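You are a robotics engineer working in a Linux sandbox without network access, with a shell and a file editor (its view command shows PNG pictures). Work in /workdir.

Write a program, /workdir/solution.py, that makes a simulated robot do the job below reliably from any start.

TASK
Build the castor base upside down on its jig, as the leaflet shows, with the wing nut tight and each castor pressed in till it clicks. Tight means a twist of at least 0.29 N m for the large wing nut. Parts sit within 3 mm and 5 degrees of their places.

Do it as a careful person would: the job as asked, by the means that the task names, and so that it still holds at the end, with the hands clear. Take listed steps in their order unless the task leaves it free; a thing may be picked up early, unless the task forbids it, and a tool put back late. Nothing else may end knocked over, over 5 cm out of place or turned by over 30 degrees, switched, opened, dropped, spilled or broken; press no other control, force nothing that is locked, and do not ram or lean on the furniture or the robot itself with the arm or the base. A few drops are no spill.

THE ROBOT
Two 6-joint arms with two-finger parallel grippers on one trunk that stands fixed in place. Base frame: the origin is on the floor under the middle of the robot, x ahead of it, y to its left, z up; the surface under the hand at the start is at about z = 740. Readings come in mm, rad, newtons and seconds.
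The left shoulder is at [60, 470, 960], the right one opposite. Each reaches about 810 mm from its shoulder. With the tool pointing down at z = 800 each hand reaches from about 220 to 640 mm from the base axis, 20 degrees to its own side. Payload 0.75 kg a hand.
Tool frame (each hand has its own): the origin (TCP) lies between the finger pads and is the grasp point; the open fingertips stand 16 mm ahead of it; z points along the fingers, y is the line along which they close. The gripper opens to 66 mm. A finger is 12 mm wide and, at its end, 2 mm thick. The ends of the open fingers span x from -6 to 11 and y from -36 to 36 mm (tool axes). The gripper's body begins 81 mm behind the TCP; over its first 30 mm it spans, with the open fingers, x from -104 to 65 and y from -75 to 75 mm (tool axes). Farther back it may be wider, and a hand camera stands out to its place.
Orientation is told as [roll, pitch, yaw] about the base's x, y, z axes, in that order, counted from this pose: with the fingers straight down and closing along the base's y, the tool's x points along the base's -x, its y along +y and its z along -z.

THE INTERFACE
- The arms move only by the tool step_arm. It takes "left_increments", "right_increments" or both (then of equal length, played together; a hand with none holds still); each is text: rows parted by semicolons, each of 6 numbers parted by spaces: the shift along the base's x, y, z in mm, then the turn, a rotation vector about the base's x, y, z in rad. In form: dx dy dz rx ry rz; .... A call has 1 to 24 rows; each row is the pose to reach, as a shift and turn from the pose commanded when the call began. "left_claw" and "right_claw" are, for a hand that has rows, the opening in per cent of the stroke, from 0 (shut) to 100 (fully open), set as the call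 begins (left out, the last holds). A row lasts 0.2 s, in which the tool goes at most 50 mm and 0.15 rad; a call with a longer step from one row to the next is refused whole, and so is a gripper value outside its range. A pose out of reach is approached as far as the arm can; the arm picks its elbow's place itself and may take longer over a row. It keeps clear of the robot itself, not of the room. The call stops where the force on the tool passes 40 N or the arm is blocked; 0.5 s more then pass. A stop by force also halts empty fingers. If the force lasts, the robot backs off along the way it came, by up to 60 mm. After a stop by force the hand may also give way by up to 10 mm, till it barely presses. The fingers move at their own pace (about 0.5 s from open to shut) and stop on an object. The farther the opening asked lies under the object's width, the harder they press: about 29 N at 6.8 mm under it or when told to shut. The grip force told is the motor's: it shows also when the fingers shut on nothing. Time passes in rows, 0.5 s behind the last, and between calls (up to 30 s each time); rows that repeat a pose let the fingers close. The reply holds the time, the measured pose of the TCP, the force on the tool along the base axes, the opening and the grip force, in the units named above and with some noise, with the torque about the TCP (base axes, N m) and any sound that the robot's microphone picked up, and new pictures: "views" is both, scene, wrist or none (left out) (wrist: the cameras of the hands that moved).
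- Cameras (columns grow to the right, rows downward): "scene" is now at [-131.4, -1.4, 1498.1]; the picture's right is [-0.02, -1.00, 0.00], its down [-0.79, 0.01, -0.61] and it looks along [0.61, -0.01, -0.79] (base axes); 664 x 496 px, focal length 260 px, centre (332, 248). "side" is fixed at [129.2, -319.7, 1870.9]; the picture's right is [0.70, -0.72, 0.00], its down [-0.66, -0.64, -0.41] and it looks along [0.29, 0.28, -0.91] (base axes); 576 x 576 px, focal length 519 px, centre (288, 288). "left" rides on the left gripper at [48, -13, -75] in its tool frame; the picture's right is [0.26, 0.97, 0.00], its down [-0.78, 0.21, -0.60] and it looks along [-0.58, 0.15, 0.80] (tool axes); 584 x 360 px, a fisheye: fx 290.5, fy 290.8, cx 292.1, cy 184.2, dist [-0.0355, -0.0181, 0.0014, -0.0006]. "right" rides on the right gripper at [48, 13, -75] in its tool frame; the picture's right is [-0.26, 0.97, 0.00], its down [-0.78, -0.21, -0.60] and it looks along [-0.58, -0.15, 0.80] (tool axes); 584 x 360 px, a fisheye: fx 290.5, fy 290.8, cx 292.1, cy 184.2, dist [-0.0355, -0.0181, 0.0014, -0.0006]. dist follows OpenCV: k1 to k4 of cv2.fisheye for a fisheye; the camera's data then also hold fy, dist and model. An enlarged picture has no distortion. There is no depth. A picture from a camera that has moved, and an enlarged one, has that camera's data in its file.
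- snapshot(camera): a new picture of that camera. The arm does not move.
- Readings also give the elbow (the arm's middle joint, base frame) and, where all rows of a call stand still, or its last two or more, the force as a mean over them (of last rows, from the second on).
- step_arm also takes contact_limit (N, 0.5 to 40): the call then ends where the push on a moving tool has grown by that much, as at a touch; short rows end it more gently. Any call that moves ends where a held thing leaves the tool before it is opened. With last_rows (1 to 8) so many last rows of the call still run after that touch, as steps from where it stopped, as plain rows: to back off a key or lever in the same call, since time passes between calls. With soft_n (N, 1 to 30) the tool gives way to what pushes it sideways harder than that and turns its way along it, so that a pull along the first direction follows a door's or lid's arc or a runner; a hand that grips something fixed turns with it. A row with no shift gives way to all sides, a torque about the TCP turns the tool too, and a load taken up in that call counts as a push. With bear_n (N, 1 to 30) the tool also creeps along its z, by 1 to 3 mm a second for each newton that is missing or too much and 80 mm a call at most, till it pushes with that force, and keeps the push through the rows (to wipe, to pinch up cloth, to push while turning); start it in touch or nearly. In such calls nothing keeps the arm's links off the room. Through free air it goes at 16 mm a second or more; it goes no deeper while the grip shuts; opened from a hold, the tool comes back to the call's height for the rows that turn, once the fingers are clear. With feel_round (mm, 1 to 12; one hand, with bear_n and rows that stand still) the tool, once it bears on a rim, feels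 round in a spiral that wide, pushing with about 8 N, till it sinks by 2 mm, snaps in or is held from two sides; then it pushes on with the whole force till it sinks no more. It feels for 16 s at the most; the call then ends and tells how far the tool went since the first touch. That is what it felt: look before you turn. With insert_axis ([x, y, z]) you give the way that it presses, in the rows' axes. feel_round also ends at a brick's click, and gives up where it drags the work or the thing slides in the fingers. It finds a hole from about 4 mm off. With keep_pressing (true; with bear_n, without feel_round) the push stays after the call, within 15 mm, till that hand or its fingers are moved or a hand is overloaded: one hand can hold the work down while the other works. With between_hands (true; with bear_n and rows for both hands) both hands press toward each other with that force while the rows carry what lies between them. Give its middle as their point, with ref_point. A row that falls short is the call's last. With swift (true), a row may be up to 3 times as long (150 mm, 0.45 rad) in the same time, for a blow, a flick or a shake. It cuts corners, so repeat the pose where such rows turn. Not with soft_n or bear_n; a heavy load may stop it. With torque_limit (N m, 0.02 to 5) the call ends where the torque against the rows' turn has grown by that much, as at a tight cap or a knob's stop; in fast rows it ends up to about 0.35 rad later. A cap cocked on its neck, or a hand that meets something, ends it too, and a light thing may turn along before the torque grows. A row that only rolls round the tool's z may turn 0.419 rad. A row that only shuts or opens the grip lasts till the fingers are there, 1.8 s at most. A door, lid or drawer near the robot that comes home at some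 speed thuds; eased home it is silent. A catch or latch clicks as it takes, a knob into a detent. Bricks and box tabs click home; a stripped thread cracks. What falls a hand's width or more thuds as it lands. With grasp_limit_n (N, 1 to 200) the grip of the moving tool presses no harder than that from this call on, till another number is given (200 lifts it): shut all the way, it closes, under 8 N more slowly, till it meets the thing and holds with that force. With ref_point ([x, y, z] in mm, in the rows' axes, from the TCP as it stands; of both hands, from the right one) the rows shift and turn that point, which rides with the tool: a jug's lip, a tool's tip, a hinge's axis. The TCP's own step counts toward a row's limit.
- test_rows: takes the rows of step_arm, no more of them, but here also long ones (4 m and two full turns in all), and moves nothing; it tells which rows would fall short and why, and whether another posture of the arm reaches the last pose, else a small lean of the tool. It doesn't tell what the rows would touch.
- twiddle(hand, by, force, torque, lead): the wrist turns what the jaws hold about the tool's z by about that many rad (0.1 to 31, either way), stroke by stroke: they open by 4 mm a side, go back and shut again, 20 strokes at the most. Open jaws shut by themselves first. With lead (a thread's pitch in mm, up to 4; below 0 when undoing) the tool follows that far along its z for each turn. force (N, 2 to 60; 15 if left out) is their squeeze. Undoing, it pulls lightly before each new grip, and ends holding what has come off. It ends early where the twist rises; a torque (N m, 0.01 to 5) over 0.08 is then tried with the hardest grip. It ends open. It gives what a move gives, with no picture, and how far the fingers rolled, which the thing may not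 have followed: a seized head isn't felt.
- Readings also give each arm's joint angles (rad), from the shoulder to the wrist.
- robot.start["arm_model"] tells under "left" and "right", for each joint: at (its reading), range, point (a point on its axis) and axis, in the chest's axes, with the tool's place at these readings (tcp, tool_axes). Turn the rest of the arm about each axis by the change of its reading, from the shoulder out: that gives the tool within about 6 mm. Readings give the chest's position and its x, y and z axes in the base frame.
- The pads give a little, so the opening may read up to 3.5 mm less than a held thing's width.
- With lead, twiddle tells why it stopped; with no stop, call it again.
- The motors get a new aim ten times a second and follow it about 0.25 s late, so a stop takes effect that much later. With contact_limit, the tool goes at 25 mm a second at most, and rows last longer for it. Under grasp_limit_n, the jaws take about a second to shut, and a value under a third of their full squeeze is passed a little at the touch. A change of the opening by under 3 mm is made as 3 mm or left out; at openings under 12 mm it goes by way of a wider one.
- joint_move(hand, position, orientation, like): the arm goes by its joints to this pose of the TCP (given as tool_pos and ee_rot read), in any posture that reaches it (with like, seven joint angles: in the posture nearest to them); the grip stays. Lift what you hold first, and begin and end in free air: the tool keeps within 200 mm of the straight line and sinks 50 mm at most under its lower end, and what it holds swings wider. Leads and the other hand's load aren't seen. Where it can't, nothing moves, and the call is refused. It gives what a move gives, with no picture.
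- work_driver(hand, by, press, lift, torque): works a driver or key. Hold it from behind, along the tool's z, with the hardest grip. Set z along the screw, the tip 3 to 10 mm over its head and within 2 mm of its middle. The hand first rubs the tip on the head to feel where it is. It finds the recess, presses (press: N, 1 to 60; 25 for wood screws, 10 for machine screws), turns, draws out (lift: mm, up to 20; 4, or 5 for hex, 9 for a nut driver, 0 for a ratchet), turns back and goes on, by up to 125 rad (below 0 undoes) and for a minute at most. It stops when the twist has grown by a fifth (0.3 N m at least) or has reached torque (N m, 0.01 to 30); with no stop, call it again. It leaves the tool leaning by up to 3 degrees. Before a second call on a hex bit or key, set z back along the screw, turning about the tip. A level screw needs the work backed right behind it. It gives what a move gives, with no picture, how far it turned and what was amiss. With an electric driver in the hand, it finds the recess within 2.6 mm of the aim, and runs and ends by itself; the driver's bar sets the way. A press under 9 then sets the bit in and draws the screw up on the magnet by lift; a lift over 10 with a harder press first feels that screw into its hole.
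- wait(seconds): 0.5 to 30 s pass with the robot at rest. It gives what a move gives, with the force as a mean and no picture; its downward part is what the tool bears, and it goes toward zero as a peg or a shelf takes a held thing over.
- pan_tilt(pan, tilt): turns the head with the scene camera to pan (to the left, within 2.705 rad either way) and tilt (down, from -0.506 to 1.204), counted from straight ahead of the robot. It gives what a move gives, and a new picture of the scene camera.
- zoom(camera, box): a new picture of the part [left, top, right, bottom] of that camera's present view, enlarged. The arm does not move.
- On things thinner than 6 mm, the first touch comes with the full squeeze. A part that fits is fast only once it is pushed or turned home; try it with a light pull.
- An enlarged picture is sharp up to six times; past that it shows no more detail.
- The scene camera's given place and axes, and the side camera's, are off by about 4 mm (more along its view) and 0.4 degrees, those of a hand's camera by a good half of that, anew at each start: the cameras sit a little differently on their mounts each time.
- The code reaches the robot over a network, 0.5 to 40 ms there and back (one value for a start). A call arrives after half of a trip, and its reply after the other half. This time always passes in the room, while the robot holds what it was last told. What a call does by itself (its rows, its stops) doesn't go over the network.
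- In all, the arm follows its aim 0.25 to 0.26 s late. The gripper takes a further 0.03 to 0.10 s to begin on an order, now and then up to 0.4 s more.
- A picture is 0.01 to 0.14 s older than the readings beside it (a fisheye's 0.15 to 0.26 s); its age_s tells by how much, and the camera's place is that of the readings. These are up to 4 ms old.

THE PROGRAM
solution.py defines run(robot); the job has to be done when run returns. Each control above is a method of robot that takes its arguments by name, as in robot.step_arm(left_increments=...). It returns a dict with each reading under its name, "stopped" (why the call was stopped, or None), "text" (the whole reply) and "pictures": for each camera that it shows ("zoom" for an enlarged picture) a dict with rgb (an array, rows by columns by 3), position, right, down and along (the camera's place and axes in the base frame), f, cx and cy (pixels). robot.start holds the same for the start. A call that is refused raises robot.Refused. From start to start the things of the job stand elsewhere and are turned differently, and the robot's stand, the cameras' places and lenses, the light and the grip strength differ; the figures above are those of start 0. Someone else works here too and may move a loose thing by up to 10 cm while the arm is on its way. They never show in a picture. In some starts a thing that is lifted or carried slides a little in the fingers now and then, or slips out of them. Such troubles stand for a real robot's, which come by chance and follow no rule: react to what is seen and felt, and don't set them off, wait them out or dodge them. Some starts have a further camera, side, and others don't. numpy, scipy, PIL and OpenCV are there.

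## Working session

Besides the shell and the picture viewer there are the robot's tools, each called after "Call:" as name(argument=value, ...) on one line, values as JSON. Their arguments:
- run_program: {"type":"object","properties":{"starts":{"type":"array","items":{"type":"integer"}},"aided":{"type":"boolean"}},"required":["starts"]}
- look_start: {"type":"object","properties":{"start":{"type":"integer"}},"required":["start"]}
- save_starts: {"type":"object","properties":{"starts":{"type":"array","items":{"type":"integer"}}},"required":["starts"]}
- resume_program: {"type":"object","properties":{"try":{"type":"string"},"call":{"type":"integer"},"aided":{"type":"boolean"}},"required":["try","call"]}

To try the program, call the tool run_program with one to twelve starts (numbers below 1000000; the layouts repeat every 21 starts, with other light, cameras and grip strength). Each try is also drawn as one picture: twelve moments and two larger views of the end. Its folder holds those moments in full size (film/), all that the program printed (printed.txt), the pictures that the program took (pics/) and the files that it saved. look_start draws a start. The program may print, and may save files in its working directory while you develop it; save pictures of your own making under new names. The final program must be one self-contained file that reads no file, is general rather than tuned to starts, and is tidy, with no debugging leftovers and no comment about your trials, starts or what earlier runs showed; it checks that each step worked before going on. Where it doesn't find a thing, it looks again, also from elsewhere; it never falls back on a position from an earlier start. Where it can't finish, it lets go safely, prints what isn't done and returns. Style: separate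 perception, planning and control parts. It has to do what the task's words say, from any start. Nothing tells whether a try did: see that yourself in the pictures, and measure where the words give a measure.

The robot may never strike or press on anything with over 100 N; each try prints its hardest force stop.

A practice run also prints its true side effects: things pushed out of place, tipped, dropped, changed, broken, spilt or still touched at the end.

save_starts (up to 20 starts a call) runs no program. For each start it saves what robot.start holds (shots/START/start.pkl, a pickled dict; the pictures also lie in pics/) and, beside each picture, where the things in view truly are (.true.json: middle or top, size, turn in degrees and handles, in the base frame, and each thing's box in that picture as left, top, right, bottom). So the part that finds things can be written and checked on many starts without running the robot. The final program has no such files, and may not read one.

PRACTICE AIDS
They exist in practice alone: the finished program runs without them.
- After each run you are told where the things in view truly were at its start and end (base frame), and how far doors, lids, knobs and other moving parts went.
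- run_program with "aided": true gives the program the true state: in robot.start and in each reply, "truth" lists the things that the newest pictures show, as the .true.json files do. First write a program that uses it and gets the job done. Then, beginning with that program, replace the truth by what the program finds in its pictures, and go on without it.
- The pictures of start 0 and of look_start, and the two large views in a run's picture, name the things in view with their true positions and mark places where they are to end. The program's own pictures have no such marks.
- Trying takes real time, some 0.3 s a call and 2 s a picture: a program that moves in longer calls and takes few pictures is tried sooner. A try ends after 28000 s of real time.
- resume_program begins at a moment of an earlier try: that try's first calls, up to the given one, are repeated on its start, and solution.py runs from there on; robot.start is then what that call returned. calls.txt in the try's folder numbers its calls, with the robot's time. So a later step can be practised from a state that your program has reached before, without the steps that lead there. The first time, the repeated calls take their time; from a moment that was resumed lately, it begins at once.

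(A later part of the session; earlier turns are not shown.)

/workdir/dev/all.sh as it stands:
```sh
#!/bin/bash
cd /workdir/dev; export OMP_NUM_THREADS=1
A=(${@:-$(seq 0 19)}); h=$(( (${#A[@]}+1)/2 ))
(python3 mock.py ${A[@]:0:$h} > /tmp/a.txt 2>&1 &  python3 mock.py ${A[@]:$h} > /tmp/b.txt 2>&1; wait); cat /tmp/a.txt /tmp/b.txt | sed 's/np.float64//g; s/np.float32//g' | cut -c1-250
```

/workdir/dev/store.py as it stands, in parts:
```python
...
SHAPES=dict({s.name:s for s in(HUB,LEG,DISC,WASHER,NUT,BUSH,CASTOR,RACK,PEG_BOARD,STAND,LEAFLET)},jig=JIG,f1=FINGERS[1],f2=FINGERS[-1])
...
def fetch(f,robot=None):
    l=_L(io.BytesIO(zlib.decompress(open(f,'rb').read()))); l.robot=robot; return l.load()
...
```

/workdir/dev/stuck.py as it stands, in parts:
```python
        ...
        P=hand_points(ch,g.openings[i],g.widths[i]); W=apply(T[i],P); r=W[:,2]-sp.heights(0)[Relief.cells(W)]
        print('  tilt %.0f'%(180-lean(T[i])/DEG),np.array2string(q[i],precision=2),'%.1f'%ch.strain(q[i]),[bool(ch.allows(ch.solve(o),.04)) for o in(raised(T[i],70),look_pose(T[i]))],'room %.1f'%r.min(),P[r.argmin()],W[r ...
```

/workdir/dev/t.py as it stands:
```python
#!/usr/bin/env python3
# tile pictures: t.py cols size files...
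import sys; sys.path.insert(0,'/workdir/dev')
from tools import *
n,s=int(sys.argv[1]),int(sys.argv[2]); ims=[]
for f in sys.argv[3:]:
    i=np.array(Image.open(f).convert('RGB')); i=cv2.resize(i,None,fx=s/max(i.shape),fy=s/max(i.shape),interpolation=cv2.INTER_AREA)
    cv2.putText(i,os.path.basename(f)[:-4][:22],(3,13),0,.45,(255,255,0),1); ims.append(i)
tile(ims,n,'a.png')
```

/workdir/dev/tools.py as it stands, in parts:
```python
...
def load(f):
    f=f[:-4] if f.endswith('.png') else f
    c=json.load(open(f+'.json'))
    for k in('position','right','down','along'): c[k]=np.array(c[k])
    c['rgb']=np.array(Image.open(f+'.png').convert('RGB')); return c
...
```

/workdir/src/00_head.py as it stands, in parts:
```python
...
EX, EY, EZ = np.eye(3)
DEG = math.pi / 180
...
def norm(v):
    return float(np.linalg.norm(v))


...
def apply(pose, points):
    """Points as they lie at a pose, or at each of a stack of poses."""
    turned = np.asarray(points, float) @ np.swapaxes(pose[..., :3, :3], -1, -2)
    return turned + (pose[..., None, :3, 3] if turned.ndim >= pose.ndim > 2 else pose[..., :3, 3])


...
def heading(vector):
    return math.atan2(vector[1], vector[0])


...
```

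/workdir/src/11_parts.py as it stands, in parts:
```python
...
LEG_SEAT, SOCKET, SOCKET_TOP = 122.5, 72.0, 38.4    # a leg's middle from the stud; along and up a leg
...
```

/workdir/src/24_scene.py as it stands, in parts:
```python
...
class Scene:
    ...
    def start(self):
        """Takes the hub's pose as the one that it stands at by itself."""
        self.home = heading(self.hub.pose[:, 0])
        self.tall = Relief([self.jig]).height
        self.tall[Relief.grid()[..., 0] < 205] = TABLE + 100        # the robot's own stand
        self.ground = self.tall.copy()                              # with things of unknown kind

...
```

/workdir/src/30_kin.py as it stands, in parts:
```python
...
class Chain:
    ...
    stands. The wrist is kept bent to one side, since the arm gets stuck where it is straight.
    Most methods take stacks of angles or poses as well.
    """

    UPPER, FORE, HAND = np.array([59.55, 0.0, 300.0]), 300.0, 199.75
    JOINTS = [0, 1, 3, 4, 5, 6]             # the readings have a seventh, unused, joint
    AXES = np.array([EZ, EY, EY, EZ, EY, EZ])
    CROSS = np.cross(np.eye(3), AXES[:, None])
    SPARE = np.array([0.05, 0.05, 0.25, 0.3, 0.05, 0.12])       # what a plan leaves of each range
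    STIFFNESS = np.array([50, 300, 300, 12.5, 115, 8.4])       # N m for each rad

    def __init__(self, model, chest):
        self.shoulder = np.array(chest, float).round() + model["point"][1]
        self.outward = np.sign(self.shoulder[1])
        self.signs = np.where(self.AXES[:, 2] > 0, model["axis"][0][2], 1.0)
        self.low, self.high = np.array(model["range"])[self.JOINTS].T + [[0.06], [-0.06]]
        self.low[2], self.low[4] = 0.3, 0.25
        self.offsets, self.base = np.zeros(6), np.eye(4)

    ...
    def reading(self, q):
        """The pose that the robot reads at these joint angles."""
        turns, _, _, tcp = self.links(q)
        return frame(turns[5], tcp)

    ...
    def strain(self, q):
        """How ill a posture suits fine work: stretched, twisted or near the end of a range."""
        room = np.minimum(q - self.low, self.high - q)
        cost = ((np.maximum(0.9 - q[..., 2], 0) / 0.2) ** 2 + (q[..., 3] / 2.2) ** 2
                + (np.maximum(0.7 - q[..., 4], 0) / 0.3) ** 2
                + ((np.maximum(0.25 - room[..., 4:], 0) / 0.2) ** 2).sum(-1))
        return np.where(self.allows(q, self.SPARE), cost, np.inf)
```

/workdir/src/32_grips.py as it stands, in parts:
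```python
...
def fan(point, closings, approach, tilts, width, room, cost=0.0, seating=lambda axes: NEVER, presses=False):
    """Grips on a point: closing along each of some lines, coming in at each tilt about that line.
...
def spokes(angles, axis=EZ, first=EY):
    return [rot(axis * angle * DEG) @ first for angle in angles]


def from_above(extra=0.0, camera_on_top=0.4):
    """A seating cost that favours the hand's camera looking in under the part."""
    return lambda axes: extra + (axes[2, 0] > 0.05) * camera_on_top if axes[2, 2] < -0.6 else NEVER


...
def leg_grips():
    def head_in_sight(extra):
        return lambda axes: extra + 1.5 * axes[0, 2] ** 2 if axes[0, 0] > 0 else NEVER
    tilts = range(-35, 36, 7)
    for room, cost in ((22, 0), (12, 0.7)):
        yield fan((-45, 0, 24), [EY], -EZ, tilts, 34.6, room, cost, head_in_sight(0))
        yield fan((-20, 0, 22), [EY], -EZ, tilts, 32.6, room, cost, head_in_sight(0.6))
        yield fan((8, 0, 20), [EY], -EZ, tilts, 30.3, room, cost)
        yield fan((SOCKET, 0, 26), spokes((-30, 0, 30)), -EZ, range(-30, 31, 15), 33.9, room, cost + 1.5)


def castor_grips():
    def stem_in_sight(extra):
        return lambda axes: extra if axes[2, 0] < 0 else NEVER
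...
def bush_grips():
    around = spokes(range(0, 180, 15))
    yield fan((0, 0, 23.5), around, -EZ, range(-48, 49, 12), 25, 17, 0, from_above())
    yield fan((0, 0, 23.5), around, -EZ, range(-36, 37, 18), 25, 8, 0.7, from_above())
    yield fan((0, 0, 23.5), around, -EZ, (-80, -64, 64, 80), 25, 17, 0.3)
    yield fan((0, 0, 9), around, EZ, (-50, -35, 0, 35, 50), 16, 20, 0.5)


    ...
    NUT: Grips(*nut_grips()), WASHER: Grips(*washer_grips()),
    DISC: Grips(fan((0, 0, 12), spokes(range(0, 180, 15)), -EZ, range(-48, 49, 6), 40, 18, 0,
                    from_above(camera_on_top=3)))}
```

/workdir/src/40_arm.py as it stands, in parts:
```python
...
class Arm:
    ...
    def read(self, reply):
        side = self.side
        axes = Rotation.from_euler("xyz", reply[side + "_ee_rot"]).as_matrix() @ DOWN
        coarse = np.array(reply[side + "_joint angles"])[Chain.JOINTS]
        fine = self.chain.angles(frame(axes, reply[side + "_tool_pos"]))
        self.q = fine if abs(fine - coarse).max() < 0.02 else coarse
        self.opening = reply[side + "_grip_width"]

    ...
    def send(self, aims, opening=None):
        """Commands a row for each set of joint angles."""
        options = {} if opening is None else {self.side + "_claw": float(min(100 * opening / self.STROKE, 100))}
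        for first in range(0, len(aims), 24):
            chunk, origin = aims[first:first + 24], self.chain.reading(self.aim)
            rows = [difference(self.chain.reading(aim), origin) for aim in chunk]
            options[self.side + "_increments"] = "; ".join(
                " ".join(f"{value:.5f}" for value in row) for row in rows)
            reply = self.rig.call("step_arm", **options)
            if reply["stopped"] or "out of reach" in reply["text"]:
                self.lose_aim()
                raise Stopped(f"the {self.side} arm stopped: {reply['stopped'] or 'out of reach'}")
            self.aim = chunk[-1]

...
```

```bash
cd /workdir; for d in runs/025_* runs/003_*; do echo $d $(stat -c %y $d/solution.py $d/log.pkl 2>/dev/null| cut -c12-19); done; python3 - <<'E'
import os,glob,pickle,numpy as np
L=pickle.load(open('/workdir/runs/026_start2/log.pkl','rb')); T={}; t=0
for e in L:
    if 'n' in e: t=e['reply'].get('t',t); T[e['n']]=t
names={e['n']:e['name'] for e in L if 'n' in e}
F=sorted((int(os.path.basename(f)[:4]),os.path.getmtime(f)) for f in glob.glob('/workdir/runs/026_start2/o/*.pkl'))
A=[];b=[]
for (n0,t0),(n1,t1) in zip(F,F[1:]):
    z=sum(names[k]=='zoom' for k in range(n0+1,n1+1)); A.append([z,n1-n0-z,T[n1]-T[n0]]); b.append(t1-t0)
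print(np.linalg.lstsq(np.array(A),np.array(b),rcond=None)[0],np.sum(A,0),sum(b))
import collections
c=collections.Counter(); p=0
for e in L:
    if 'n' in e:
        w=[x for x in e['where'] if x in('settle','travel','stroke','calibrate','line','grip','relax','head_view')]; c[w[-1] if w else 'other']+=T[e['n']]-p; p=T[e['n']]
print(c)
E
```

```text
runs/025_start10 18:26:03 18:26:16
runs/025_start11 18:25:34 18:25:48
runs/025_start12 18:25:01 18:25:17
runs/025_start13 18:25:35 18:25:50
runs/025_start14 18:25:03 18:25:20
runs/025_start15 18:25:01 18:25:17
runs/025_start16 18:25:35 18:25:50
runs/025_start17 18:25:34 18:25:48
runs/025_start18 18:26:02 18:26:15
runs/025_start19 18:25:01 18:25:18
runs/003_start0 15:34:39
runs/003_start1 15:35:35
runs/003_start2 15:35:06
runs/003_start3 15:34:39
runs/003_start4 15:35:05
runs/003_start5 15:34:35
runs/003_start6 15:35:34
runs/003_start7 15:35:08
runs/003_start8 15:34:39
runs/003_start9 15:35:08
[0.45433997 0.60734638 1.49895899] [ 244.   837.  1243.6] 2386.6121006011963
Counter({'travel': 558.1, 'line': 206.80000000000052, 'settle': 193.99999999999946, 'stroke': 127.69999999999987, 'other': 121.50000000000072, 'grip': 73.09999999999938, 'relax': 22.20000000000003, 'head_view': 1.0999999999999996, 'calibrate': 0.0})
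```

```bash
cd /workdir/dev; cat > /tmp/far.py <<'E'
import sys; sys.path.insert(0,'/workdir/dev')
from lib import *
for n in range(20):
    F=pickle.load(open(f'/workdir/dev/first{n}.pkl','rb')); o=[]
    for k,p in F['loose']:
        c=apply(p,SHAPES[k].middle); r=min(norm(c[:2]-[60,470]),norm(c[:2]-[60,-470]))
        if r>665 or (k=='leg' and r>620): o.append('%s %.0f (%.0f,%.0f,%.0f)'%(k[:4],r,*c)+(' yaw %.0f'%(heading(p[:,0])/DEG) if k=='leg' else ''))
    print(n,F['hub'][:2,3].round(),'; '.join(o))
st=pickle.load(open('/workdir/shots/0/start.pkl','rb')); print(np.array(st['arm_model']['right']['range']).round(3).tolist())
for r in ['026_start0','026_start2']:
    j=fetch(sorted(glob.glob(f'/workdir/runs/{r}/st/*'))[0]); print([a.chain.offsets/DEG for a in j.rig.arms])
E
OMP_NUM_THREADS=1 python3 /tmp/far.py
```

```text
0 [500.  15.] bush 705 (598,-14,764)
1 [500. -85.] leg 667 (678,221,761) yaw -96; bush 699 (662,-114,764)
2 [495. -35.] leg 642 (685,322,760) yaw 179; bush 670 (616,-98,764)
3 [550. -35.] leg 637 (673,298,762) yaw 109; clam 688 (732,-326,748)
4 [550. -35.] leg 682 (726,320,762) yaw -66; cast 684 (733,-347,760)
5 [558.  15.] leg 677 (716,305,760) yaw 100; clam 734 (772,-291,748); bush 667 (722,-391,752)
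6 [508.  15.] leg 638 (673,296,761) yaw -140; bush 721 (716,-171,752)
7 [500. -85.] leg 642 (665,255,760) yaw 52; clam 666 (726,-481,748); cast 714 (773,-423,760)
8 [500.  15.] leg 653 (695,318,761) yaw 84; bush 666 (592,-69,764)
9 [500.  15.] 
10 [498. -85.] leg 698 (717,235,760) yaw 36; bush 690 (749,-431,752)
11 [ 498. -135.] leg 666 (696,270,763) yaw 114; clam 670 (730,-463,747); cast 688 (745,-406,753)
12 [500. -85.] leg 656 (688,281,760) yaw -147
13 [556.  15.] leg 652 (705,371,761) yaw 132; clam 681 (718,-297,747); cast 712 (765,-375,761); bush 669 (729,-470,752)
14 [495. -85.] leg 632 (669,299,761) yaw -150; cast 688 (747,-435,760); cast 716 (770,-559,762)
15 [500.  15.] leg 643 (677,289,762) yaw 103
16 [500. -35.] leg 640 (672,282,760) yaw 73
17 [500. -85.] leg 624 (647,257,761) yaw -46; cast 693 (753,-440,759)
18 [550. -35.] leg 689 (736,337,760) yaw 52; clam 700 (745,-326,748); cast 709 (765,-396,759); bush 667 (727,-458,752)
19 [500.  15.] 
[[-3.054, 3.054], [-1.815, 1.222], [0.0, 0.0], [0.035, 3.107], [-3.054, 3.054], [-1.833, 2.199], [-3.054, 3.054]]
[array([ 0.191, -0.048,  0.28 , -1.718,  1.281, -0.815]), array([ 0.962, -0.416,  0.555, -1.521, -1.026, -1.739])]
[array([-1.676,  0.057, -0.175,  3.481,  2.593, -3.584]), array([ 0.014, -0.203, -0.245,  1.448, -0.288,  1.117])]
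```

```bash
cd /workdir; python3 - <<'E'
p='src/30_kin.py'; s=open(p).read()
s=s.replace('''    SPARE = np.array([0.05, 0.05, 0.25, 0.3, 0.05, 0.12])       # what a plan leaves of each range
''','''    SPARE = np.array([0.05, 0.005, 0.25, 0.3, 0.03, 0.12])      # what a plan leaves of each range
''')
s=s.replace('''        self.low, self.high = np.array(model["range"])[self.JOINTS].T + [[0.06], [-0.06]]
        self.low[2], self.low[4] = 0.3, 0.25
''','''        self.stops = np.array(model["range"])[self.JOINTS].T + [[0.004], [-0.004]]
        self.low, self.high = self.stops + [[0.056], [-0.056]]
        self.high[1], self.low[2], self.low[4] = self.stops[1, 1], 0.3, 0.22
''')
s=s.replace('''                + (np.maximum(0.7 - q[..., 4], 0) / 0.3) ** 2
''','''                + (np.maximum(0.7 - q[..., 4], 0) / 0.3) ** 2 + (np.maximum(0.13 - room[..., 1], 0) / 0.07) ** 2
''')
open(p,'w').write(s)
p='src/40_arm.py'; s=open(p).read()
s=s.replace('''            chunk, origin = aims[first:first + 24], self.chain.reading(self.aim)
''','''            chunk, origin = np.clip(aims[first:first + 24], *self.chain.stops), self.chain.reading(self.aim)
''')
open(p,'w').write(s)
p='src/32_grips.py'; s=open(p).read()
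s=s.replace('''        yield fan((SOCKET, 0, 26), spokes((-30, 0, 30)), -EZ, range(-30, 31, 15), 33.9, room, cost + 1.5)
''','''        yield fan((SOCKET, 0, 26), spokes((-30, 0, 30)), -EZ, range(-30, 31, 15), 33.9, room, cost + 1.5)
    for tilt in range(-48, 49, 12):     # the socket's rim, for a leg that lies crosswise and far off
        height = 29 + 4.3 * math.cos(tilt * DEG) + 5.3 * abs(math.sin(tilt * DEG))
        yield fan((SOCKET, 0, height), spokes(range(45, 136, 15)), -EZ, [tilt], 33.9, 16, 3.0)
''')
s=s.replace('''-EZ, range(-48, 49, 6), 40, 18, 0,''','''-EZ, range(-54, 55, 6), 40, 18, 0,''')
s=s.replace('''around, -EZ, range(-48, 49, 12), 25, 17, 0, from_above())''','''around, -EZ, (-54, -47, -40, *range(-32, 33, 8), 40, 47, 54), 25, 17, 0, from_above())''')
open(p,'w').write(s)
E
time dev/all.sh 0 1 4 5 6 7 8 10 13 14 16 18
```

```text
0 ok t 704 cpu 30 calls 411 pics 124 stage 5 turns 7
1 ok t 764 cpu 33 calls 427 pics 126 stage 6 turns 6
4 ok t 857 cpu 44 calls 484 pics 139 stage 9 turns 10
  empty [-108] hub [557.5  15.  740. ] finish [(0.2), (0.3)]
   [ 772.2 -291.   748.3] up [0. 0. 1.] yaw 4 take [(inf), (inf)] alone [(inf), (inf)] on [] stg 180 4.0
Trying again: no way was found to take the clamp disc.
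5 ['1 x clamp disc not fitted'] t 230 cpu 17 calls 123 pics 35 stage 2 turns 4
6 ok t 768 cpu 31 calls 431 pics 125 stage 5 turns 8
7 ok t 743 cpu 25 calls 414 pics 120 stage 4 turns 6
8 ok t 793 cpu 34 calls 446 pics 130 stage 7 turns 7
10 ok t 749 cpu 28 calls 416 pics 123 stage 5 turns 6
13 ok t 785 cpu 24 calls 432 pics 124 stage 4 turns 10
14 ok t 780 cpu 32 calls 432 pics 126 stage 6 turns 6
  empty [-112] hub [500. -35. 740.] finish [(1.0), (0.3)]
   [ 661.1 -198.4  752.4] up [-0. -0.  1.] yaw 12 take [(inf), (inf)] alone [(inf), (inf)] on [] stg 288 4.0
Trying again: no way was found to take the wing nut.
16 ['1 x wing nut not fitted'] t 334 cpu 31 calls 189 pics 56 stage 6 turns 3
18 ok t 726 cpu 22 calls 409 pics 120 stage 3 turns 9
real	3m1.335s
user	5m40.626s
sys	0m7.831s
```

```bash
cd /workdir/dev; export OMP_NUM_THREADS=1; sed -i "s/np.array2string(q\[i\],precision=2)/np.array2string(q[i],precision=3)/" stuck.py; python3 stuck.py 5 16; python3 - <<'E'
from lib import *
F=pickle.load(open('first16.pkl','rb')); print([(k,p[:3,3].round()) for k,p in F['loose']]); print([(k,p[:3,3].round()) for k,p in F['fix']])
E
```

```text
5 clamp disc [ 772.2 -291.   748.3] 456 maxq2 0.9046120703618443
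  tilt 54 [0.218 1.177 0.905 0.693 0.154 2.383] inf [False, False] room -31.5 [-110.   -27.  -107.3] [ 609.1 -319.9  730.1]
  tilt 54 [ 0.219  1.182  0.871  0.586  0.177 -0.65 ] inf [True, False] room 5.6 [ 9.  31.  16.2] [ 762.2 -261.6  745.6]
  tilt 48 [0.22  1.2   0.791 0.278 0.327 2.798] 5.0 [True, False] room -14.8 [-110.   -9.  -92.] [ 624.5 -333.5  737.1]
  tilt 48 [ 0.293  1.211  0.768 -0.455  0.37  -2.568] 5.0 [True, True] room -14.8 [-110.   27.  -92.] [ 621.3 -329.7  737.1]
  tilt 54 [ 0.145  1.247  0.733  0.962  0.45  -1.193] inf [True, True] room 5.6 [ 9.  31.  16.2] [ 754.9 -265.2  745.6]
  tilt 54 [ 0.371  1.278  0.691 -1.     0.532 -1.861] inf [True, True] room -18.9 [-110.   27.  -92.] [ 618.8 -289.8  721.1]
  tilt 48 [0.151 1.271 0.642 0.674 0.544 2.229] inf [True, True] room -39.7 [-110.   27.  -92.] [ 660.9 -400.   737.1]
16 wing nut [ 661.1 -198.4  752.4] 238 maxq2 1.3957293737695464
  tilt 44 [ 0.502  0.88   1.396 -1.037  0.246 -1.906] inf [True, True] room -7.4 [-1.5 -9.3 16.2] [ 639.9 -193.3  753.6]
  tilt 39 [0.415 0.955 1.229 0.1   0.286 3.004] inf [False, False] room -51.6 [  9.  -23.5  16.2] [ 656.5 -174.5  748.8]
  tilt 39 [ 0.484  0.968  1.201 -0.532  0.364 -2.425] 1.6 [True, True] room -37.2 [ 13.5 -24.4   1.2] [ 656.9 -174.3  763.2]
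  tilt 39 [ 0.416  0.963  1.192  0.089  0.314 -0.127] 2.3 [True, False] room -30.5 [-8.8 26.7 -4.8] [ 648.5 -174.8  769.9]
  tilt 39 [ 0.481  0.977  1.164 -0.492  0.388  0.673] 1.3 [True, True] room -54.7 [10.8 25.8 10.2] [ 649.4 -174.5  745.7]
  tilt 44 [ 0.481  0.99   1.163 -0.686  0.315 -2.284] 2.3 [True, True] room -11.7 [  2.6 -27.3 -29.8] [ 645.2 -173.5  788.7]
  tilt 44 [ 0.478  0.996  1.128 -0.631  0.336  0.798] 2.0 [True, True] room -10.1 [  2.6  27.3 -29.8] [ 646.9 -173.1  790.3]
[('leg', array([383., 313., 742.])), ('leg', array([312., 423., 742.])), ('leg', array([444., 342., 742.])), ('leg', array([672., 282., 740.])), ('leg', array([505., 364., 741.])), ('clamp disc', array([ 678., -377.,  740.])), ('castor', array([ 285., -215.,  760.])), ('castor', array([ 282., -331.,  759.])), ('castor', array([ 387., -511.,  760.])), ('castor', array([ 409., -294.,  759.])), ('washer', array([ 329., -300.,  762.])), ('bush', array([ 557., -154.,  751.])), ('bush', array([ 459., -183.,  751.])), ('bush', array([ 575., -539.,  740.])), ('bush', array([ 637., -245.,  739.])), ('bush', array([372., -59., 751.])), ('wing nut', array([ 661., -199.,  740.])), ('castor', array([ 637., -381.,  757.]))]
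[('rack', array([ 467., -465.,  742.])), ('peg board', array([ 438., -371.,  740.])), ('stand', array([ 328., -300.,  740.])), ('leaflet', array([743., -36., 743.]))]
```

```bash
cd /workdir; R=runs/026_start2/s; python3 dev/t.py 4 400 $R/0826.jpg $R/0886.jpg $R/0944.jpg $R/0950.jpg $R/0994.jpg $R/1000.jpg $R/0686.jpg $R/0714.jpg
```

```text
(no output)
```

View /workdir/viz/a.png

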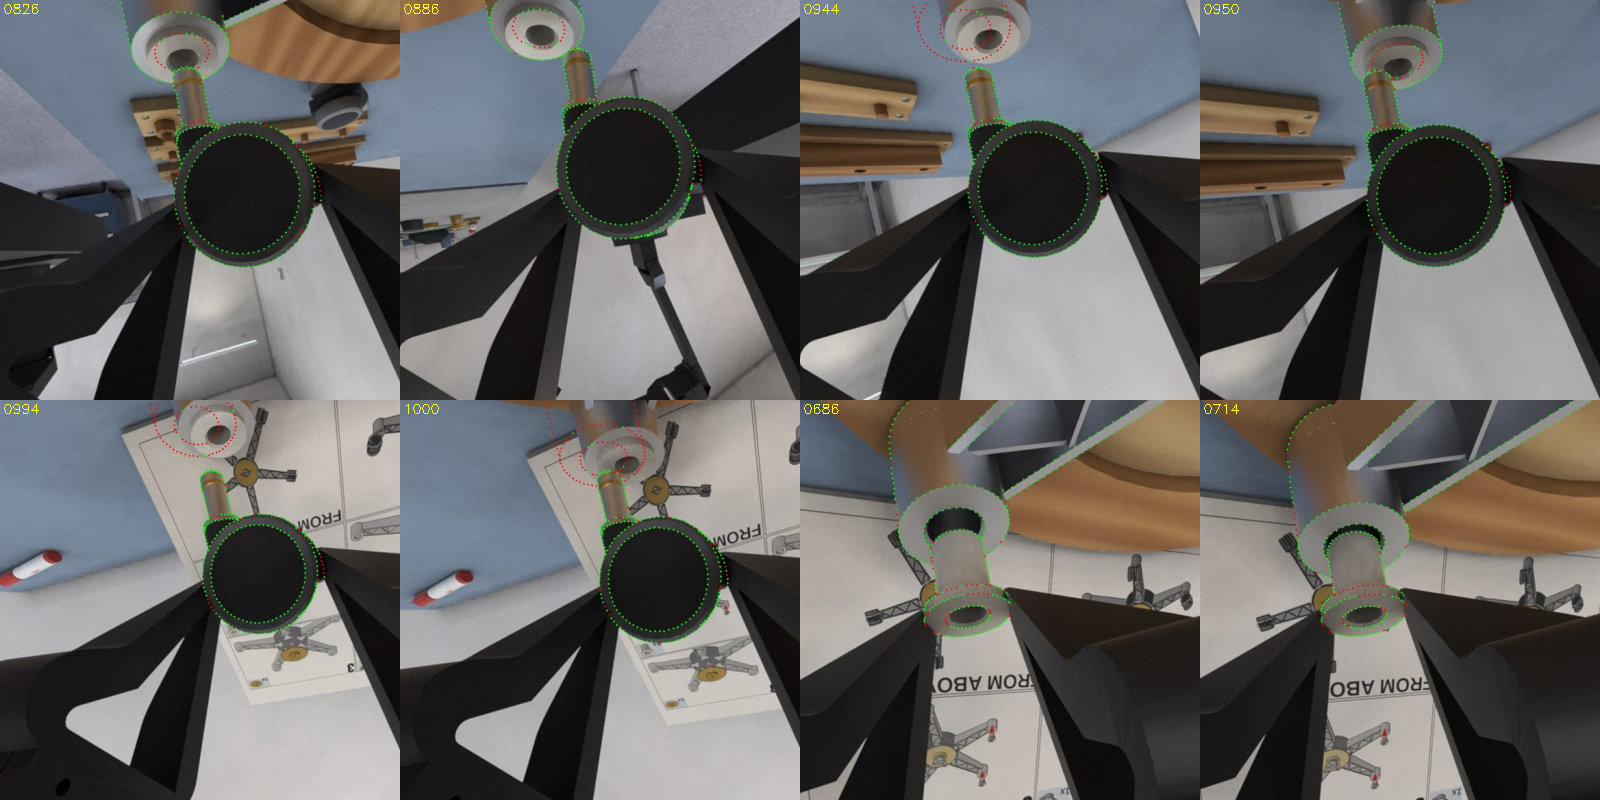

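```bash
cd /workdir; ls; wc -l src/*.py; ls dev; ls runs
```

```text
__pycache__
dev
pics
runs
shots
solution.py
src
start0
viz
   124 src/00_head.py
   123 src/10_shape.py
   226 src/11_parts.py
    33 src/12_fittings.py
   212 src/20_fit.py
    48 src/21_relief.py
   151 src/22_search.py
   228 src/23_survey.py
   104 src/24_scene.py
   219 src/25_observer.py
    82 src/26_calib.py
    80 src/30_kin.py
   132 src/31_space.py
   100 src/32_grips.py
   282 src/33_plan.py
   244 src/40_arm.py
   399 src/41_work.py
   130 src/90_job.py
  2917 total
all.sh
base.py
cal.pkl
cam0.pkl
castor0.pkl
d1.py
d2.py
d3.py
d4.py
d5.py
dbg.py
dbg_old.py
e_1.py
e_10.py
e_11.py
e_12.py
e_13.py
e_2.py
e_3.py
e_4.py
e_5.py
e_6.py
e_7.py
e_8.py
e_9.py
e_cal.py
e_cal2.py
e_fric.py
e_jit.py
e_model.py
e_survey.py
first0.pkl
first1.pkl
first10.pkl
first11.pkl
first12.pkl
first13.pkl
first14.pkl
first15.pkl
first16.pkl
first17.pkl
first18.pkl
first19.pkl
first2.pkl
first3.pkl
first4.pkl
first5.pkl
first6.pkl
first7.pkl
first8.pkl
first9.pkl
h1.py
k1.py
leg.pkl
lib.py
m_cal.py
m_castor.py
m_err.py
m_finger.py
m_fric.py
m_grip.py
m_hub.py
m_hub2.py
m_j2.py
m_joint.py
m_k.py
m_leaf.py
m_leg.py
m_rack.py
m_rack2.py
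m_small.py
mk.sh
mock.py
mosaic.py
old_kin.py
p1.py
scene0.pkl
scene1.pkl
scene10.pkl
scene11.pkl
scene12.pkl
scene13.pkl
scene14.pkl
scene15.pkl
scene16.pkl
scene17.pkl
scene18.pkl
scene19.pkl
scene2.pkl
scene3.pkl
scene4.pkl
scene5.pkl
scene6.pkl
scene7.pkl
scene8.pkl
scene9.pkl
sim.py
six.py
store.py
stuck.py
t.py
t1.py
t2.py
tools.py
truth.py
v1.py
xb.py
002_start0
003_start0
003_start1
003_start2
003_start3
003_start4
003_start5
003_start6
003_start7
003_start8
003_start9
004_start0
005_start0
005_start2
006_start0
006_start1
007_start1
008_start0
009_start0
010_start0
011_start0
012_start0
013_start0
014_start0
015_start0
016_start0
017_start0
018_start0
019_start0
020_start0
021_start0
022_start0
023_start0
024_start0
025_start10
025_start11
025_start12
025_start13
025_start14
025_start15
025_start16
025_start17
025_start18
025_start19
026_start0
026_start2
027_start0
028_start0
```

```bash
cd /workdir; cat src/00_head.py src/40_arm.py
```

```text
"""Builds the five-legged castor base upside down on its jig, in the leaflet's order.

Parts of the program: geometry, part models, perception, planning, control and the job itself.
Lengths are in mm and angles in rad; a pose is a 4 x 4 matrix in the robot's base frame.
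"""
import contextlib
import dataclasses
import functools
import itertools
import math

import cv2
import numpy as np
from scipy.spatial import ConvexHull, KDTree
from scipy.spatial.transform import Rotation

# ======================================================================================
# Geometry
# ======================================================================================

EX, EY, EZ = np.eye(3)
DEG = math.pi / 180
DOWN = np.diag([-1.0, 1.0, -1.0])       # the tool's axes with the fingers straight down


def unit(v):
    v = np.asarray(v, float)
    return v / np.maximum(np.linalg.norm(v, axis=-1, keepdims=True), 1e-12)


def norm(v):
    return float(np.linalg.norm(v))


def wrap(angle):
    return (angle + math.pi) % (2 * math.pi) - math.pi


def rot(vector):
    """The rotation matrix of a rotation vector."""
    return cv2.Rodrigues(np.array(vector, float))[0]


def rotvec(matrix):
    return Rotation.from_matrix(matrix[:3, :3]).as_rotvec()


def frame(rotation=np.eye(3), at=(0, 0, 0)):
    """A pose, or a stack of poses for a stack of rotations or places."""
    pose = np.zeros(np.broadcast_shapes(np.shape(rotation)[:-2], np.shape(at)[:-1]) + (4, 4))
    pose[..., :3, :3], pose[..., :3, 3], pose[..., 3, 3] = rotation, at, 1
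    return pose


def shift(*xyz):
    return frame(at=xyz[0] if len(xyz) == 1 else xyz)


def turn(axis, angle):
    """The turn about an axis by an angle, or a stack of turns for an array of angles."""
    cross, angle = np.cross(np.eye(3), axis), np.asarray(angle)[..., None, None]
    return frame(np.eye(3) + np.sin(angle) * cross + (1 - np.cos(angle)) * (cross @ cross))


def inverse(pose):
    axes = np.swapaxes(pose[..., :3, :3], -1, -2)
    return frame(axes, -(axes @ pose[..., :3, 3:])[..., 0])


def apply(pose, points):
    """Points as they lie at a pose, or at each of a stack of poses."""
    turned = np.asarray(points, float) @ np.swapaxes(pose[..., :3, :3], -1, -2)
    return turned + (pose[..., None, :3, 3] if turned.ndim >= pose.ndim > 2 else pose[..., :3, 3])


def turned_about(pose, point, axis, angle):
    """The pose, turned about an axis through a point; both are given in the base frame."""
    return shift(point) @ turn(axis, angle) @ shift(-np.asarray(point)) @ pose


def raised(pose, height):
    return shift(0, 0, height) @ pose


def lean(pose):
    """The angle between a pose's z and the vertical."""
    return angle_between(pose[:3, 2], EZ)


def heading(vector):
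    return math.atan2(vector[1], vector[0])


def angle_between(a, b):
    return math.acos(float(np.clip(unit(a) @ unit(b), -1, 1)))


def swing(a, b):
    """The smallest rotation that takes direction a to direction b."""
    return rot(unit(np.cross(a, b)) * angle_between(a, b))


def twist(step):
    """The pose that a shift and a rotation vector (six numbers) stand for."""
    return frame(rot(step[3:]), step[:3])


def untwist(pose):
    return np.r_[pose[:3, 3], rotvec(pose)]


def difference(goal, pose):
    """The shift and rotation vector, along the base's axes, from pose to goal."""
    return np.r_[goal[:3, 3] - pose[:3, 3], rotvec(goal[:3, :3] @ pose[:3, :3].T)]


def stepped(pose, step):
    """The pose after a shift and a turn about its origin, both along the base's axes."""
    return frame(rot(step[3:]) @ pose[:3, :3], pose[:3, 3] + step[:3])


def blend(a, b, share):
    return stepped(a, difference(b, a) * share)



# ======================================================================================
# Control
# ======================================================================================

class Trouble(Exception):
    """A step that did not go as planned."""


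class Stopped(Trouble):
    """A move that the robot ended early."""


class Mislaid(Trouble):
    """A part that is not where it was thought to be."""

    def __init__(self, body):
        super().__init__(f"the {body.shape.name} is not where it was")
        self.body = body


class Replan(Trouble):
    """A step that has to be planned anew from what a closer look has shown."""


class Arm:
    """One arm: where it truly is, and how its soft joints are brought where they should be."""

    PLAY = np.array([0.12, 0.8, 0.45, 0.2, 0.3, 0.25]) * DEG     # a joint trails its aim by this
    GIVE = np.array([0, 2, 1, 3, 2, 0]) * 1e-3 * DEG            # sag for each mm of lever
    STROKE = 66.0

    def __init__(self, rig, side):
        self.rig, self.side = rig, side
        start = rig.robot.start
        self.chain = Chain(start["arm_model"][side], start["chest position"])
        self.read(start)
        self.lens = View(start["pictures"][side])
        self.mount = inverse(self.chain.reading(self.q)) @ self.lens.told
        self.bias = np.zeros(6)                     # where the joints rest, beyond their sag
        self.aim = self.q - self.sag(self.q)        # the joint angles that were last commanded
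        self.synced = False                         # whether those are known, not just guessed
        self.load = None

    def read(self, reply):
        side = self.side
        axes = Rotation.from_euler("xyz", reply[side + "_ee_rot"]).as_matrix() @ DOWN
        coarse = np.array(reply[side + "_joint angles"])[Chain.JOINTS]
        fine = self.chain.angles(frame(axes, reply[side + "_tool_pos"]))
        self.q = fine if abs(fine - coarse).max() < 0.02 else coarse
        self.opening = reply[side + "_grip_width"]

    @property
    def pose(self):
        return self.chain.forward(self.q)

    def points(self, *openings):
        """Points all over the hand and its load, in the tool's frame."""
        points = hand_points(self.chain, self.opening, *openings)
        return np.r_[points, apply(self.load.held, self.load.shape.cloud)] if self.load else points

    def sag(self, q):
        return self.bias - self.chain.jacobian(q)[2] * self.GIVE

    def send(self, aims, opening=None):
        """Commands a row for each set of joint angles."""
        options = {} if opening is None else {self.side + "_claw": float(min(100 * opening / self.STROKE, 100))}
        for first in range(0, len(aims), 24):
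            chunk, origin = np.clip(aims[first:first + 24], *self.chain.stops), self.chain.reading(self.aim)
            rows = [difference(self.chain.reading(aim), origin) for aim in chunk]
            options[self.side + "_increments"] = "; ".join(
                " ".join(f"{value:.5f}" for value in row) for row in rows)
            reply = self.rig.call("step_arm", **options)
            if reply["stopped"] or "out of reach" in reply["text"]:
                self.lose_aim()
                raise Stopped(f"the {self.side} arm stopped: {reply['stopped'] or 'out of reach'}")
            self.aim = chunk[-1]

    def lose_aim(self):
        """Takes up from the readings, after the robot has changed the commanded pose itself."""
        self.aim, self.synced = self.q - self.sag(self.q), False

    def sync(self, q=None):
        """Commands a pose outright, in free air, so that the steps from it are known again."""
        q = self.q if q is None else q
        aim = q - self.sag(q)
        pose = self.chain.reading(aim)
        angles = Rotation.from_matrix(pose[:3, :3] @ DOWN).as_euler("xyz")
        reply = self.rig.call("joint_move", hand=self.side, position=pose[:3, 3].tolist(),
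                              orientation=angles.tolist(), like=np.insert(aim, 2, 0).tolist())
        self.aim, self.synced = aim, True
        if reply["stopped"] or abs(self.q - q).max() > 0.1:
            self.lose_aim()

    def follow(self, path, opening=None, rest=0, free=True):
        """Takes the joints along a list of angles, leading each by what its friction holds back.

        rest is the number of rows to stand still after that; free says that the hand ends in
        free air, where the way the joints trail tells how far they sag.
        """
        aims = [self.aim]
        held, way = self.q.copy(), np.zeros(6)
        lead = np.clip(self.aim - self.q + self.sag(self.q), -self.PLAY, self.PLAY)
        for goal in path:
            way = np.where(abs(goal - held) > 0.04 * DEG, np.sign(goal - held), 0)
            held, lead = np.where(way, goal, held), np.where(way, way * self.PLAY, lead * 0.5)
            aims += self.rows_between(aims[-1], goal - self.sag(goal) + lead)
        self.send(aims[1:] + aims[-1:] * rest, opening)
        if free:
            trailing = self.aim - self.q + self.sag(self.q)
            expected = np.where(way, way * self.PLAY, np.clip(trailing, -self.PLAY, self.PLAY))
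            step = np.clip((expected - trailing) * 0.55, -0.4 * DEG, 0.4 * DEG)
            self.bias = np.clip(self.bias + step, -2 * DEG, 2 * DEG)

    def rows_between(self, old, new):
        """Aims from old to new, so many that no row is too long."""
        count = 1
        while True:
            aims = np.linspace(old, new, count + 1)
            poses = self.chain.reading(aims)
            steps = np.array([difference(a, b) for a, b in zip(poses[1:], poses)])
            excess = max(np.linalg.norm(steps[:, :3], axis=1).max() / 48,
                         np.linalg.norm(steps[:, 3:], axis=1).max() / 0.145,
                         abs(new - old).max() / count / 0.25)
            if excess <= 1:
                return list(aims[1:])
            count = max(count + 1, int(count * excess))

    def line(self, goal, pace=30.0, **options):
        """Takes the tool straight to a pose, by pace in each row."""
        start = self.pose
        step = difference(goal, start)
        count = max(1, math.ceil(max(norm(step[:3]) / pace, norm(step[3:]) / 0.11)))
        self.trace([blend(start, goal, (k + 1) / count) for k in range(count)], **options)

    def trace(self, poses, **options):
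        path = self.chain.solve(np.array(poses))
        if not self.chain.allows(path, -0.04).all() or abs(np.diff([self.q, *path], axis=0)).max() > 1.5:
            raise Trouble(f"a move of the {self.side} arm is out of reach")
        self.follow(path, **options)

    def settle(self, goal, across=0.6, along=1.5, lean=0.6 * DEG, tries=5, point=(0, 0, 0)):
        """Nudges the joints till a point of the tool is at its place in the goal."""
        for count in range(tries + 1):
            miss = apply(goal, point) - apply(self.pose, point)
            if (norm(miss[:2]) < across and abs(miss[2]) < along
                    and norm(difference(goal, self.pose)[3:]) < lean):
                return True
            if count < tries:
                self.follow([self.q + self.nudge(goal, point, across, along, lean)])
        return False

    def nudge(self, goal, point, across, along, lean):
        """The joints' step toward a goal, leaving alone those that need not move."""
        pose, jacobian = self.pose, self.chain.jacobian(self.q)
        jacobian[:3] += np.cross(jacobian[3:].T, pose[:3, :3] @ point).T
        miss = np.r_[apply(goal, point) - apply(pose, point), difference(goal, pose)[3:]]
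        scale = 1 / np.array([across, across, along, lean, lean, lean])
        jacobian, miss = jacobian * scale[:, None], miss * scale
        jitter = np.linalg.norm(jacobian * self.PLAY * 0.3, axis=0) ** 2
        best, least = np.zeros(6), math.inf
        for moving in map(np.array, itertools.product((False, True), repeat=6)):
            if moving.any():
                step = np.zeros(6)
                step[moving] = np.linalg.lstsq(jacobian[:, moving], miss, rcond=None)[0]
                cost = norm(jacobian @ step - miss) ** 2 + jitter[moving].sum() * 0.3
                if cost < least and abs(step).max() < 0.3:
                    best, least = step, cost
        return best

    def press(self, goal, point, force):
        """Aims so far beyond a pose that a point of the tool, held up there, bears straight down."""
        q = self.chain.solve(goal)
        jacobian = self.chain.jacobian(q)
        torques = -force * (jacobian[2] + np.cross(jacobian[3:].T, goal[:3, :3] @ point)[:, 2]) / 1000
        aim = q - self.sag(q) + torques / Chain.STIFFNESS + np.clip(torques / Chain.STIFFNESS, -self.PLAY, self.PLAY)
        self.send([*np.linspace(self.aim, aim, 4)[1:], aim])

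    def relax(self):
        """Stops bearing on what the hand touches."""
        self.follow([self.q], free=False)

    def roll(self, angle, opening=None):
        """Rolls the hand to an angle about the tool's z, once the fingers are at an opening."""
        aim = np.r_[self.aim[:5], angle * self.chain.signs[5]]
        aims = np.linspace(self.aim, aim, 2 + int(abs(aim - self.aim)[5] / 0.4))[1:]
        self.send([self.aim] * (3 if opening else 0) + list(aims), opening)

    @property
    def rolled(self):
        """The roll that was commanded, and the one that was reached."""
        return self.aim[5] * self.chain.signs[5], self.q[5] * self.chain.signs[5]

    def grip(self, opening):
        self.send([self.aim] * 2, opening)

    def fingers(self):
        """The fingers as bodies in the tool's frame."""
        return [Body(shift(0, side * self.opening / 2, 0), shape=FINGERS[side]) for side in (1, -1)]

    def picture(self, points=None):
        """An enlarged picture from the hand's camera that takes in some points, or the fingers."""
        camera, box = self.pose @ self.mount, np.array([[92.0, 0.0], [492.0, 360.0]])
        if points is not None:
            local, size = apply(inverse(camera), points), self.lens.size
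            pixels = unit(local[:, :2]) * np.arccos(unit(local)[:, 2:]) * self.lens.f * 0.985 + self.lens.centre
            middle = (pixels.min(0) + pixels.max(0)) / 2
            half = np.minimum(np.maximum(np.ptp(pixels, axis=0) / 2, 55), [200, size[1] / 2])
            middle = np.clip(middle, half, size - half)
            box = np.array([middle - half, middle + half])
        reply = self.rig.call("zoom", camera=self.side, box=box.ravel().round(1).tolist())
        view = View(reply["pictures"]["zoom"], Body(camera))
        view.covers = [(b.shape, inverse(self.mount) @ b.pose, True) for b in self.fingers()]
        return view


class Rig:
    """The robot: both arms and the head."""

    def __init__(self, robot):
        self.robot, self.head, self.snaps = robot, None, 0
        self.arms = [Arm(self, "left"), Arm(self, "right")]

    def call(self, control, **arguments):
        try:
            reply = getattr(self.robot, control)(**arguments)
        except self.robot.Refused as refusal:
            raise Trouble(f"{control} was refused: {refusal}") from refusal
        if "left_tool_pos" in reply:
            self.snaps += str(reply.get("heard")).count("snap")
            for arm in self.arms:
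                arm.read(reply)
        return reply

    def head_view(self):
        """One sharp picture of all the work top, out of enlarged parts of the head's."""
        self.head = self.head or View(self.call("pan_tilt", pan=0, tilt=0.85)["pictures"]["scene"])
        pixels = self.head.project([*itertools.product((220, 900), (-760, 620), [TABLE]), (970, 0, TABLE + 270)])
        low, high = np.maximum(pixels.min(0), 0), np.minimum(pixels.max(0), self.head.size)
        tile = self.head.size / min(6, 1500 / self.head.f)
        firsts = map(np.linspace, low, high - tile, np.ceil((high - low) / tile).astype(int))
        return View(stitch([self.call("zoom", camera="scene", box=np.r_[first, first + tile].tolist())["pictures"]["zoom"]
                            for first in map(np.array, itertools.product(*firsts))]))
```

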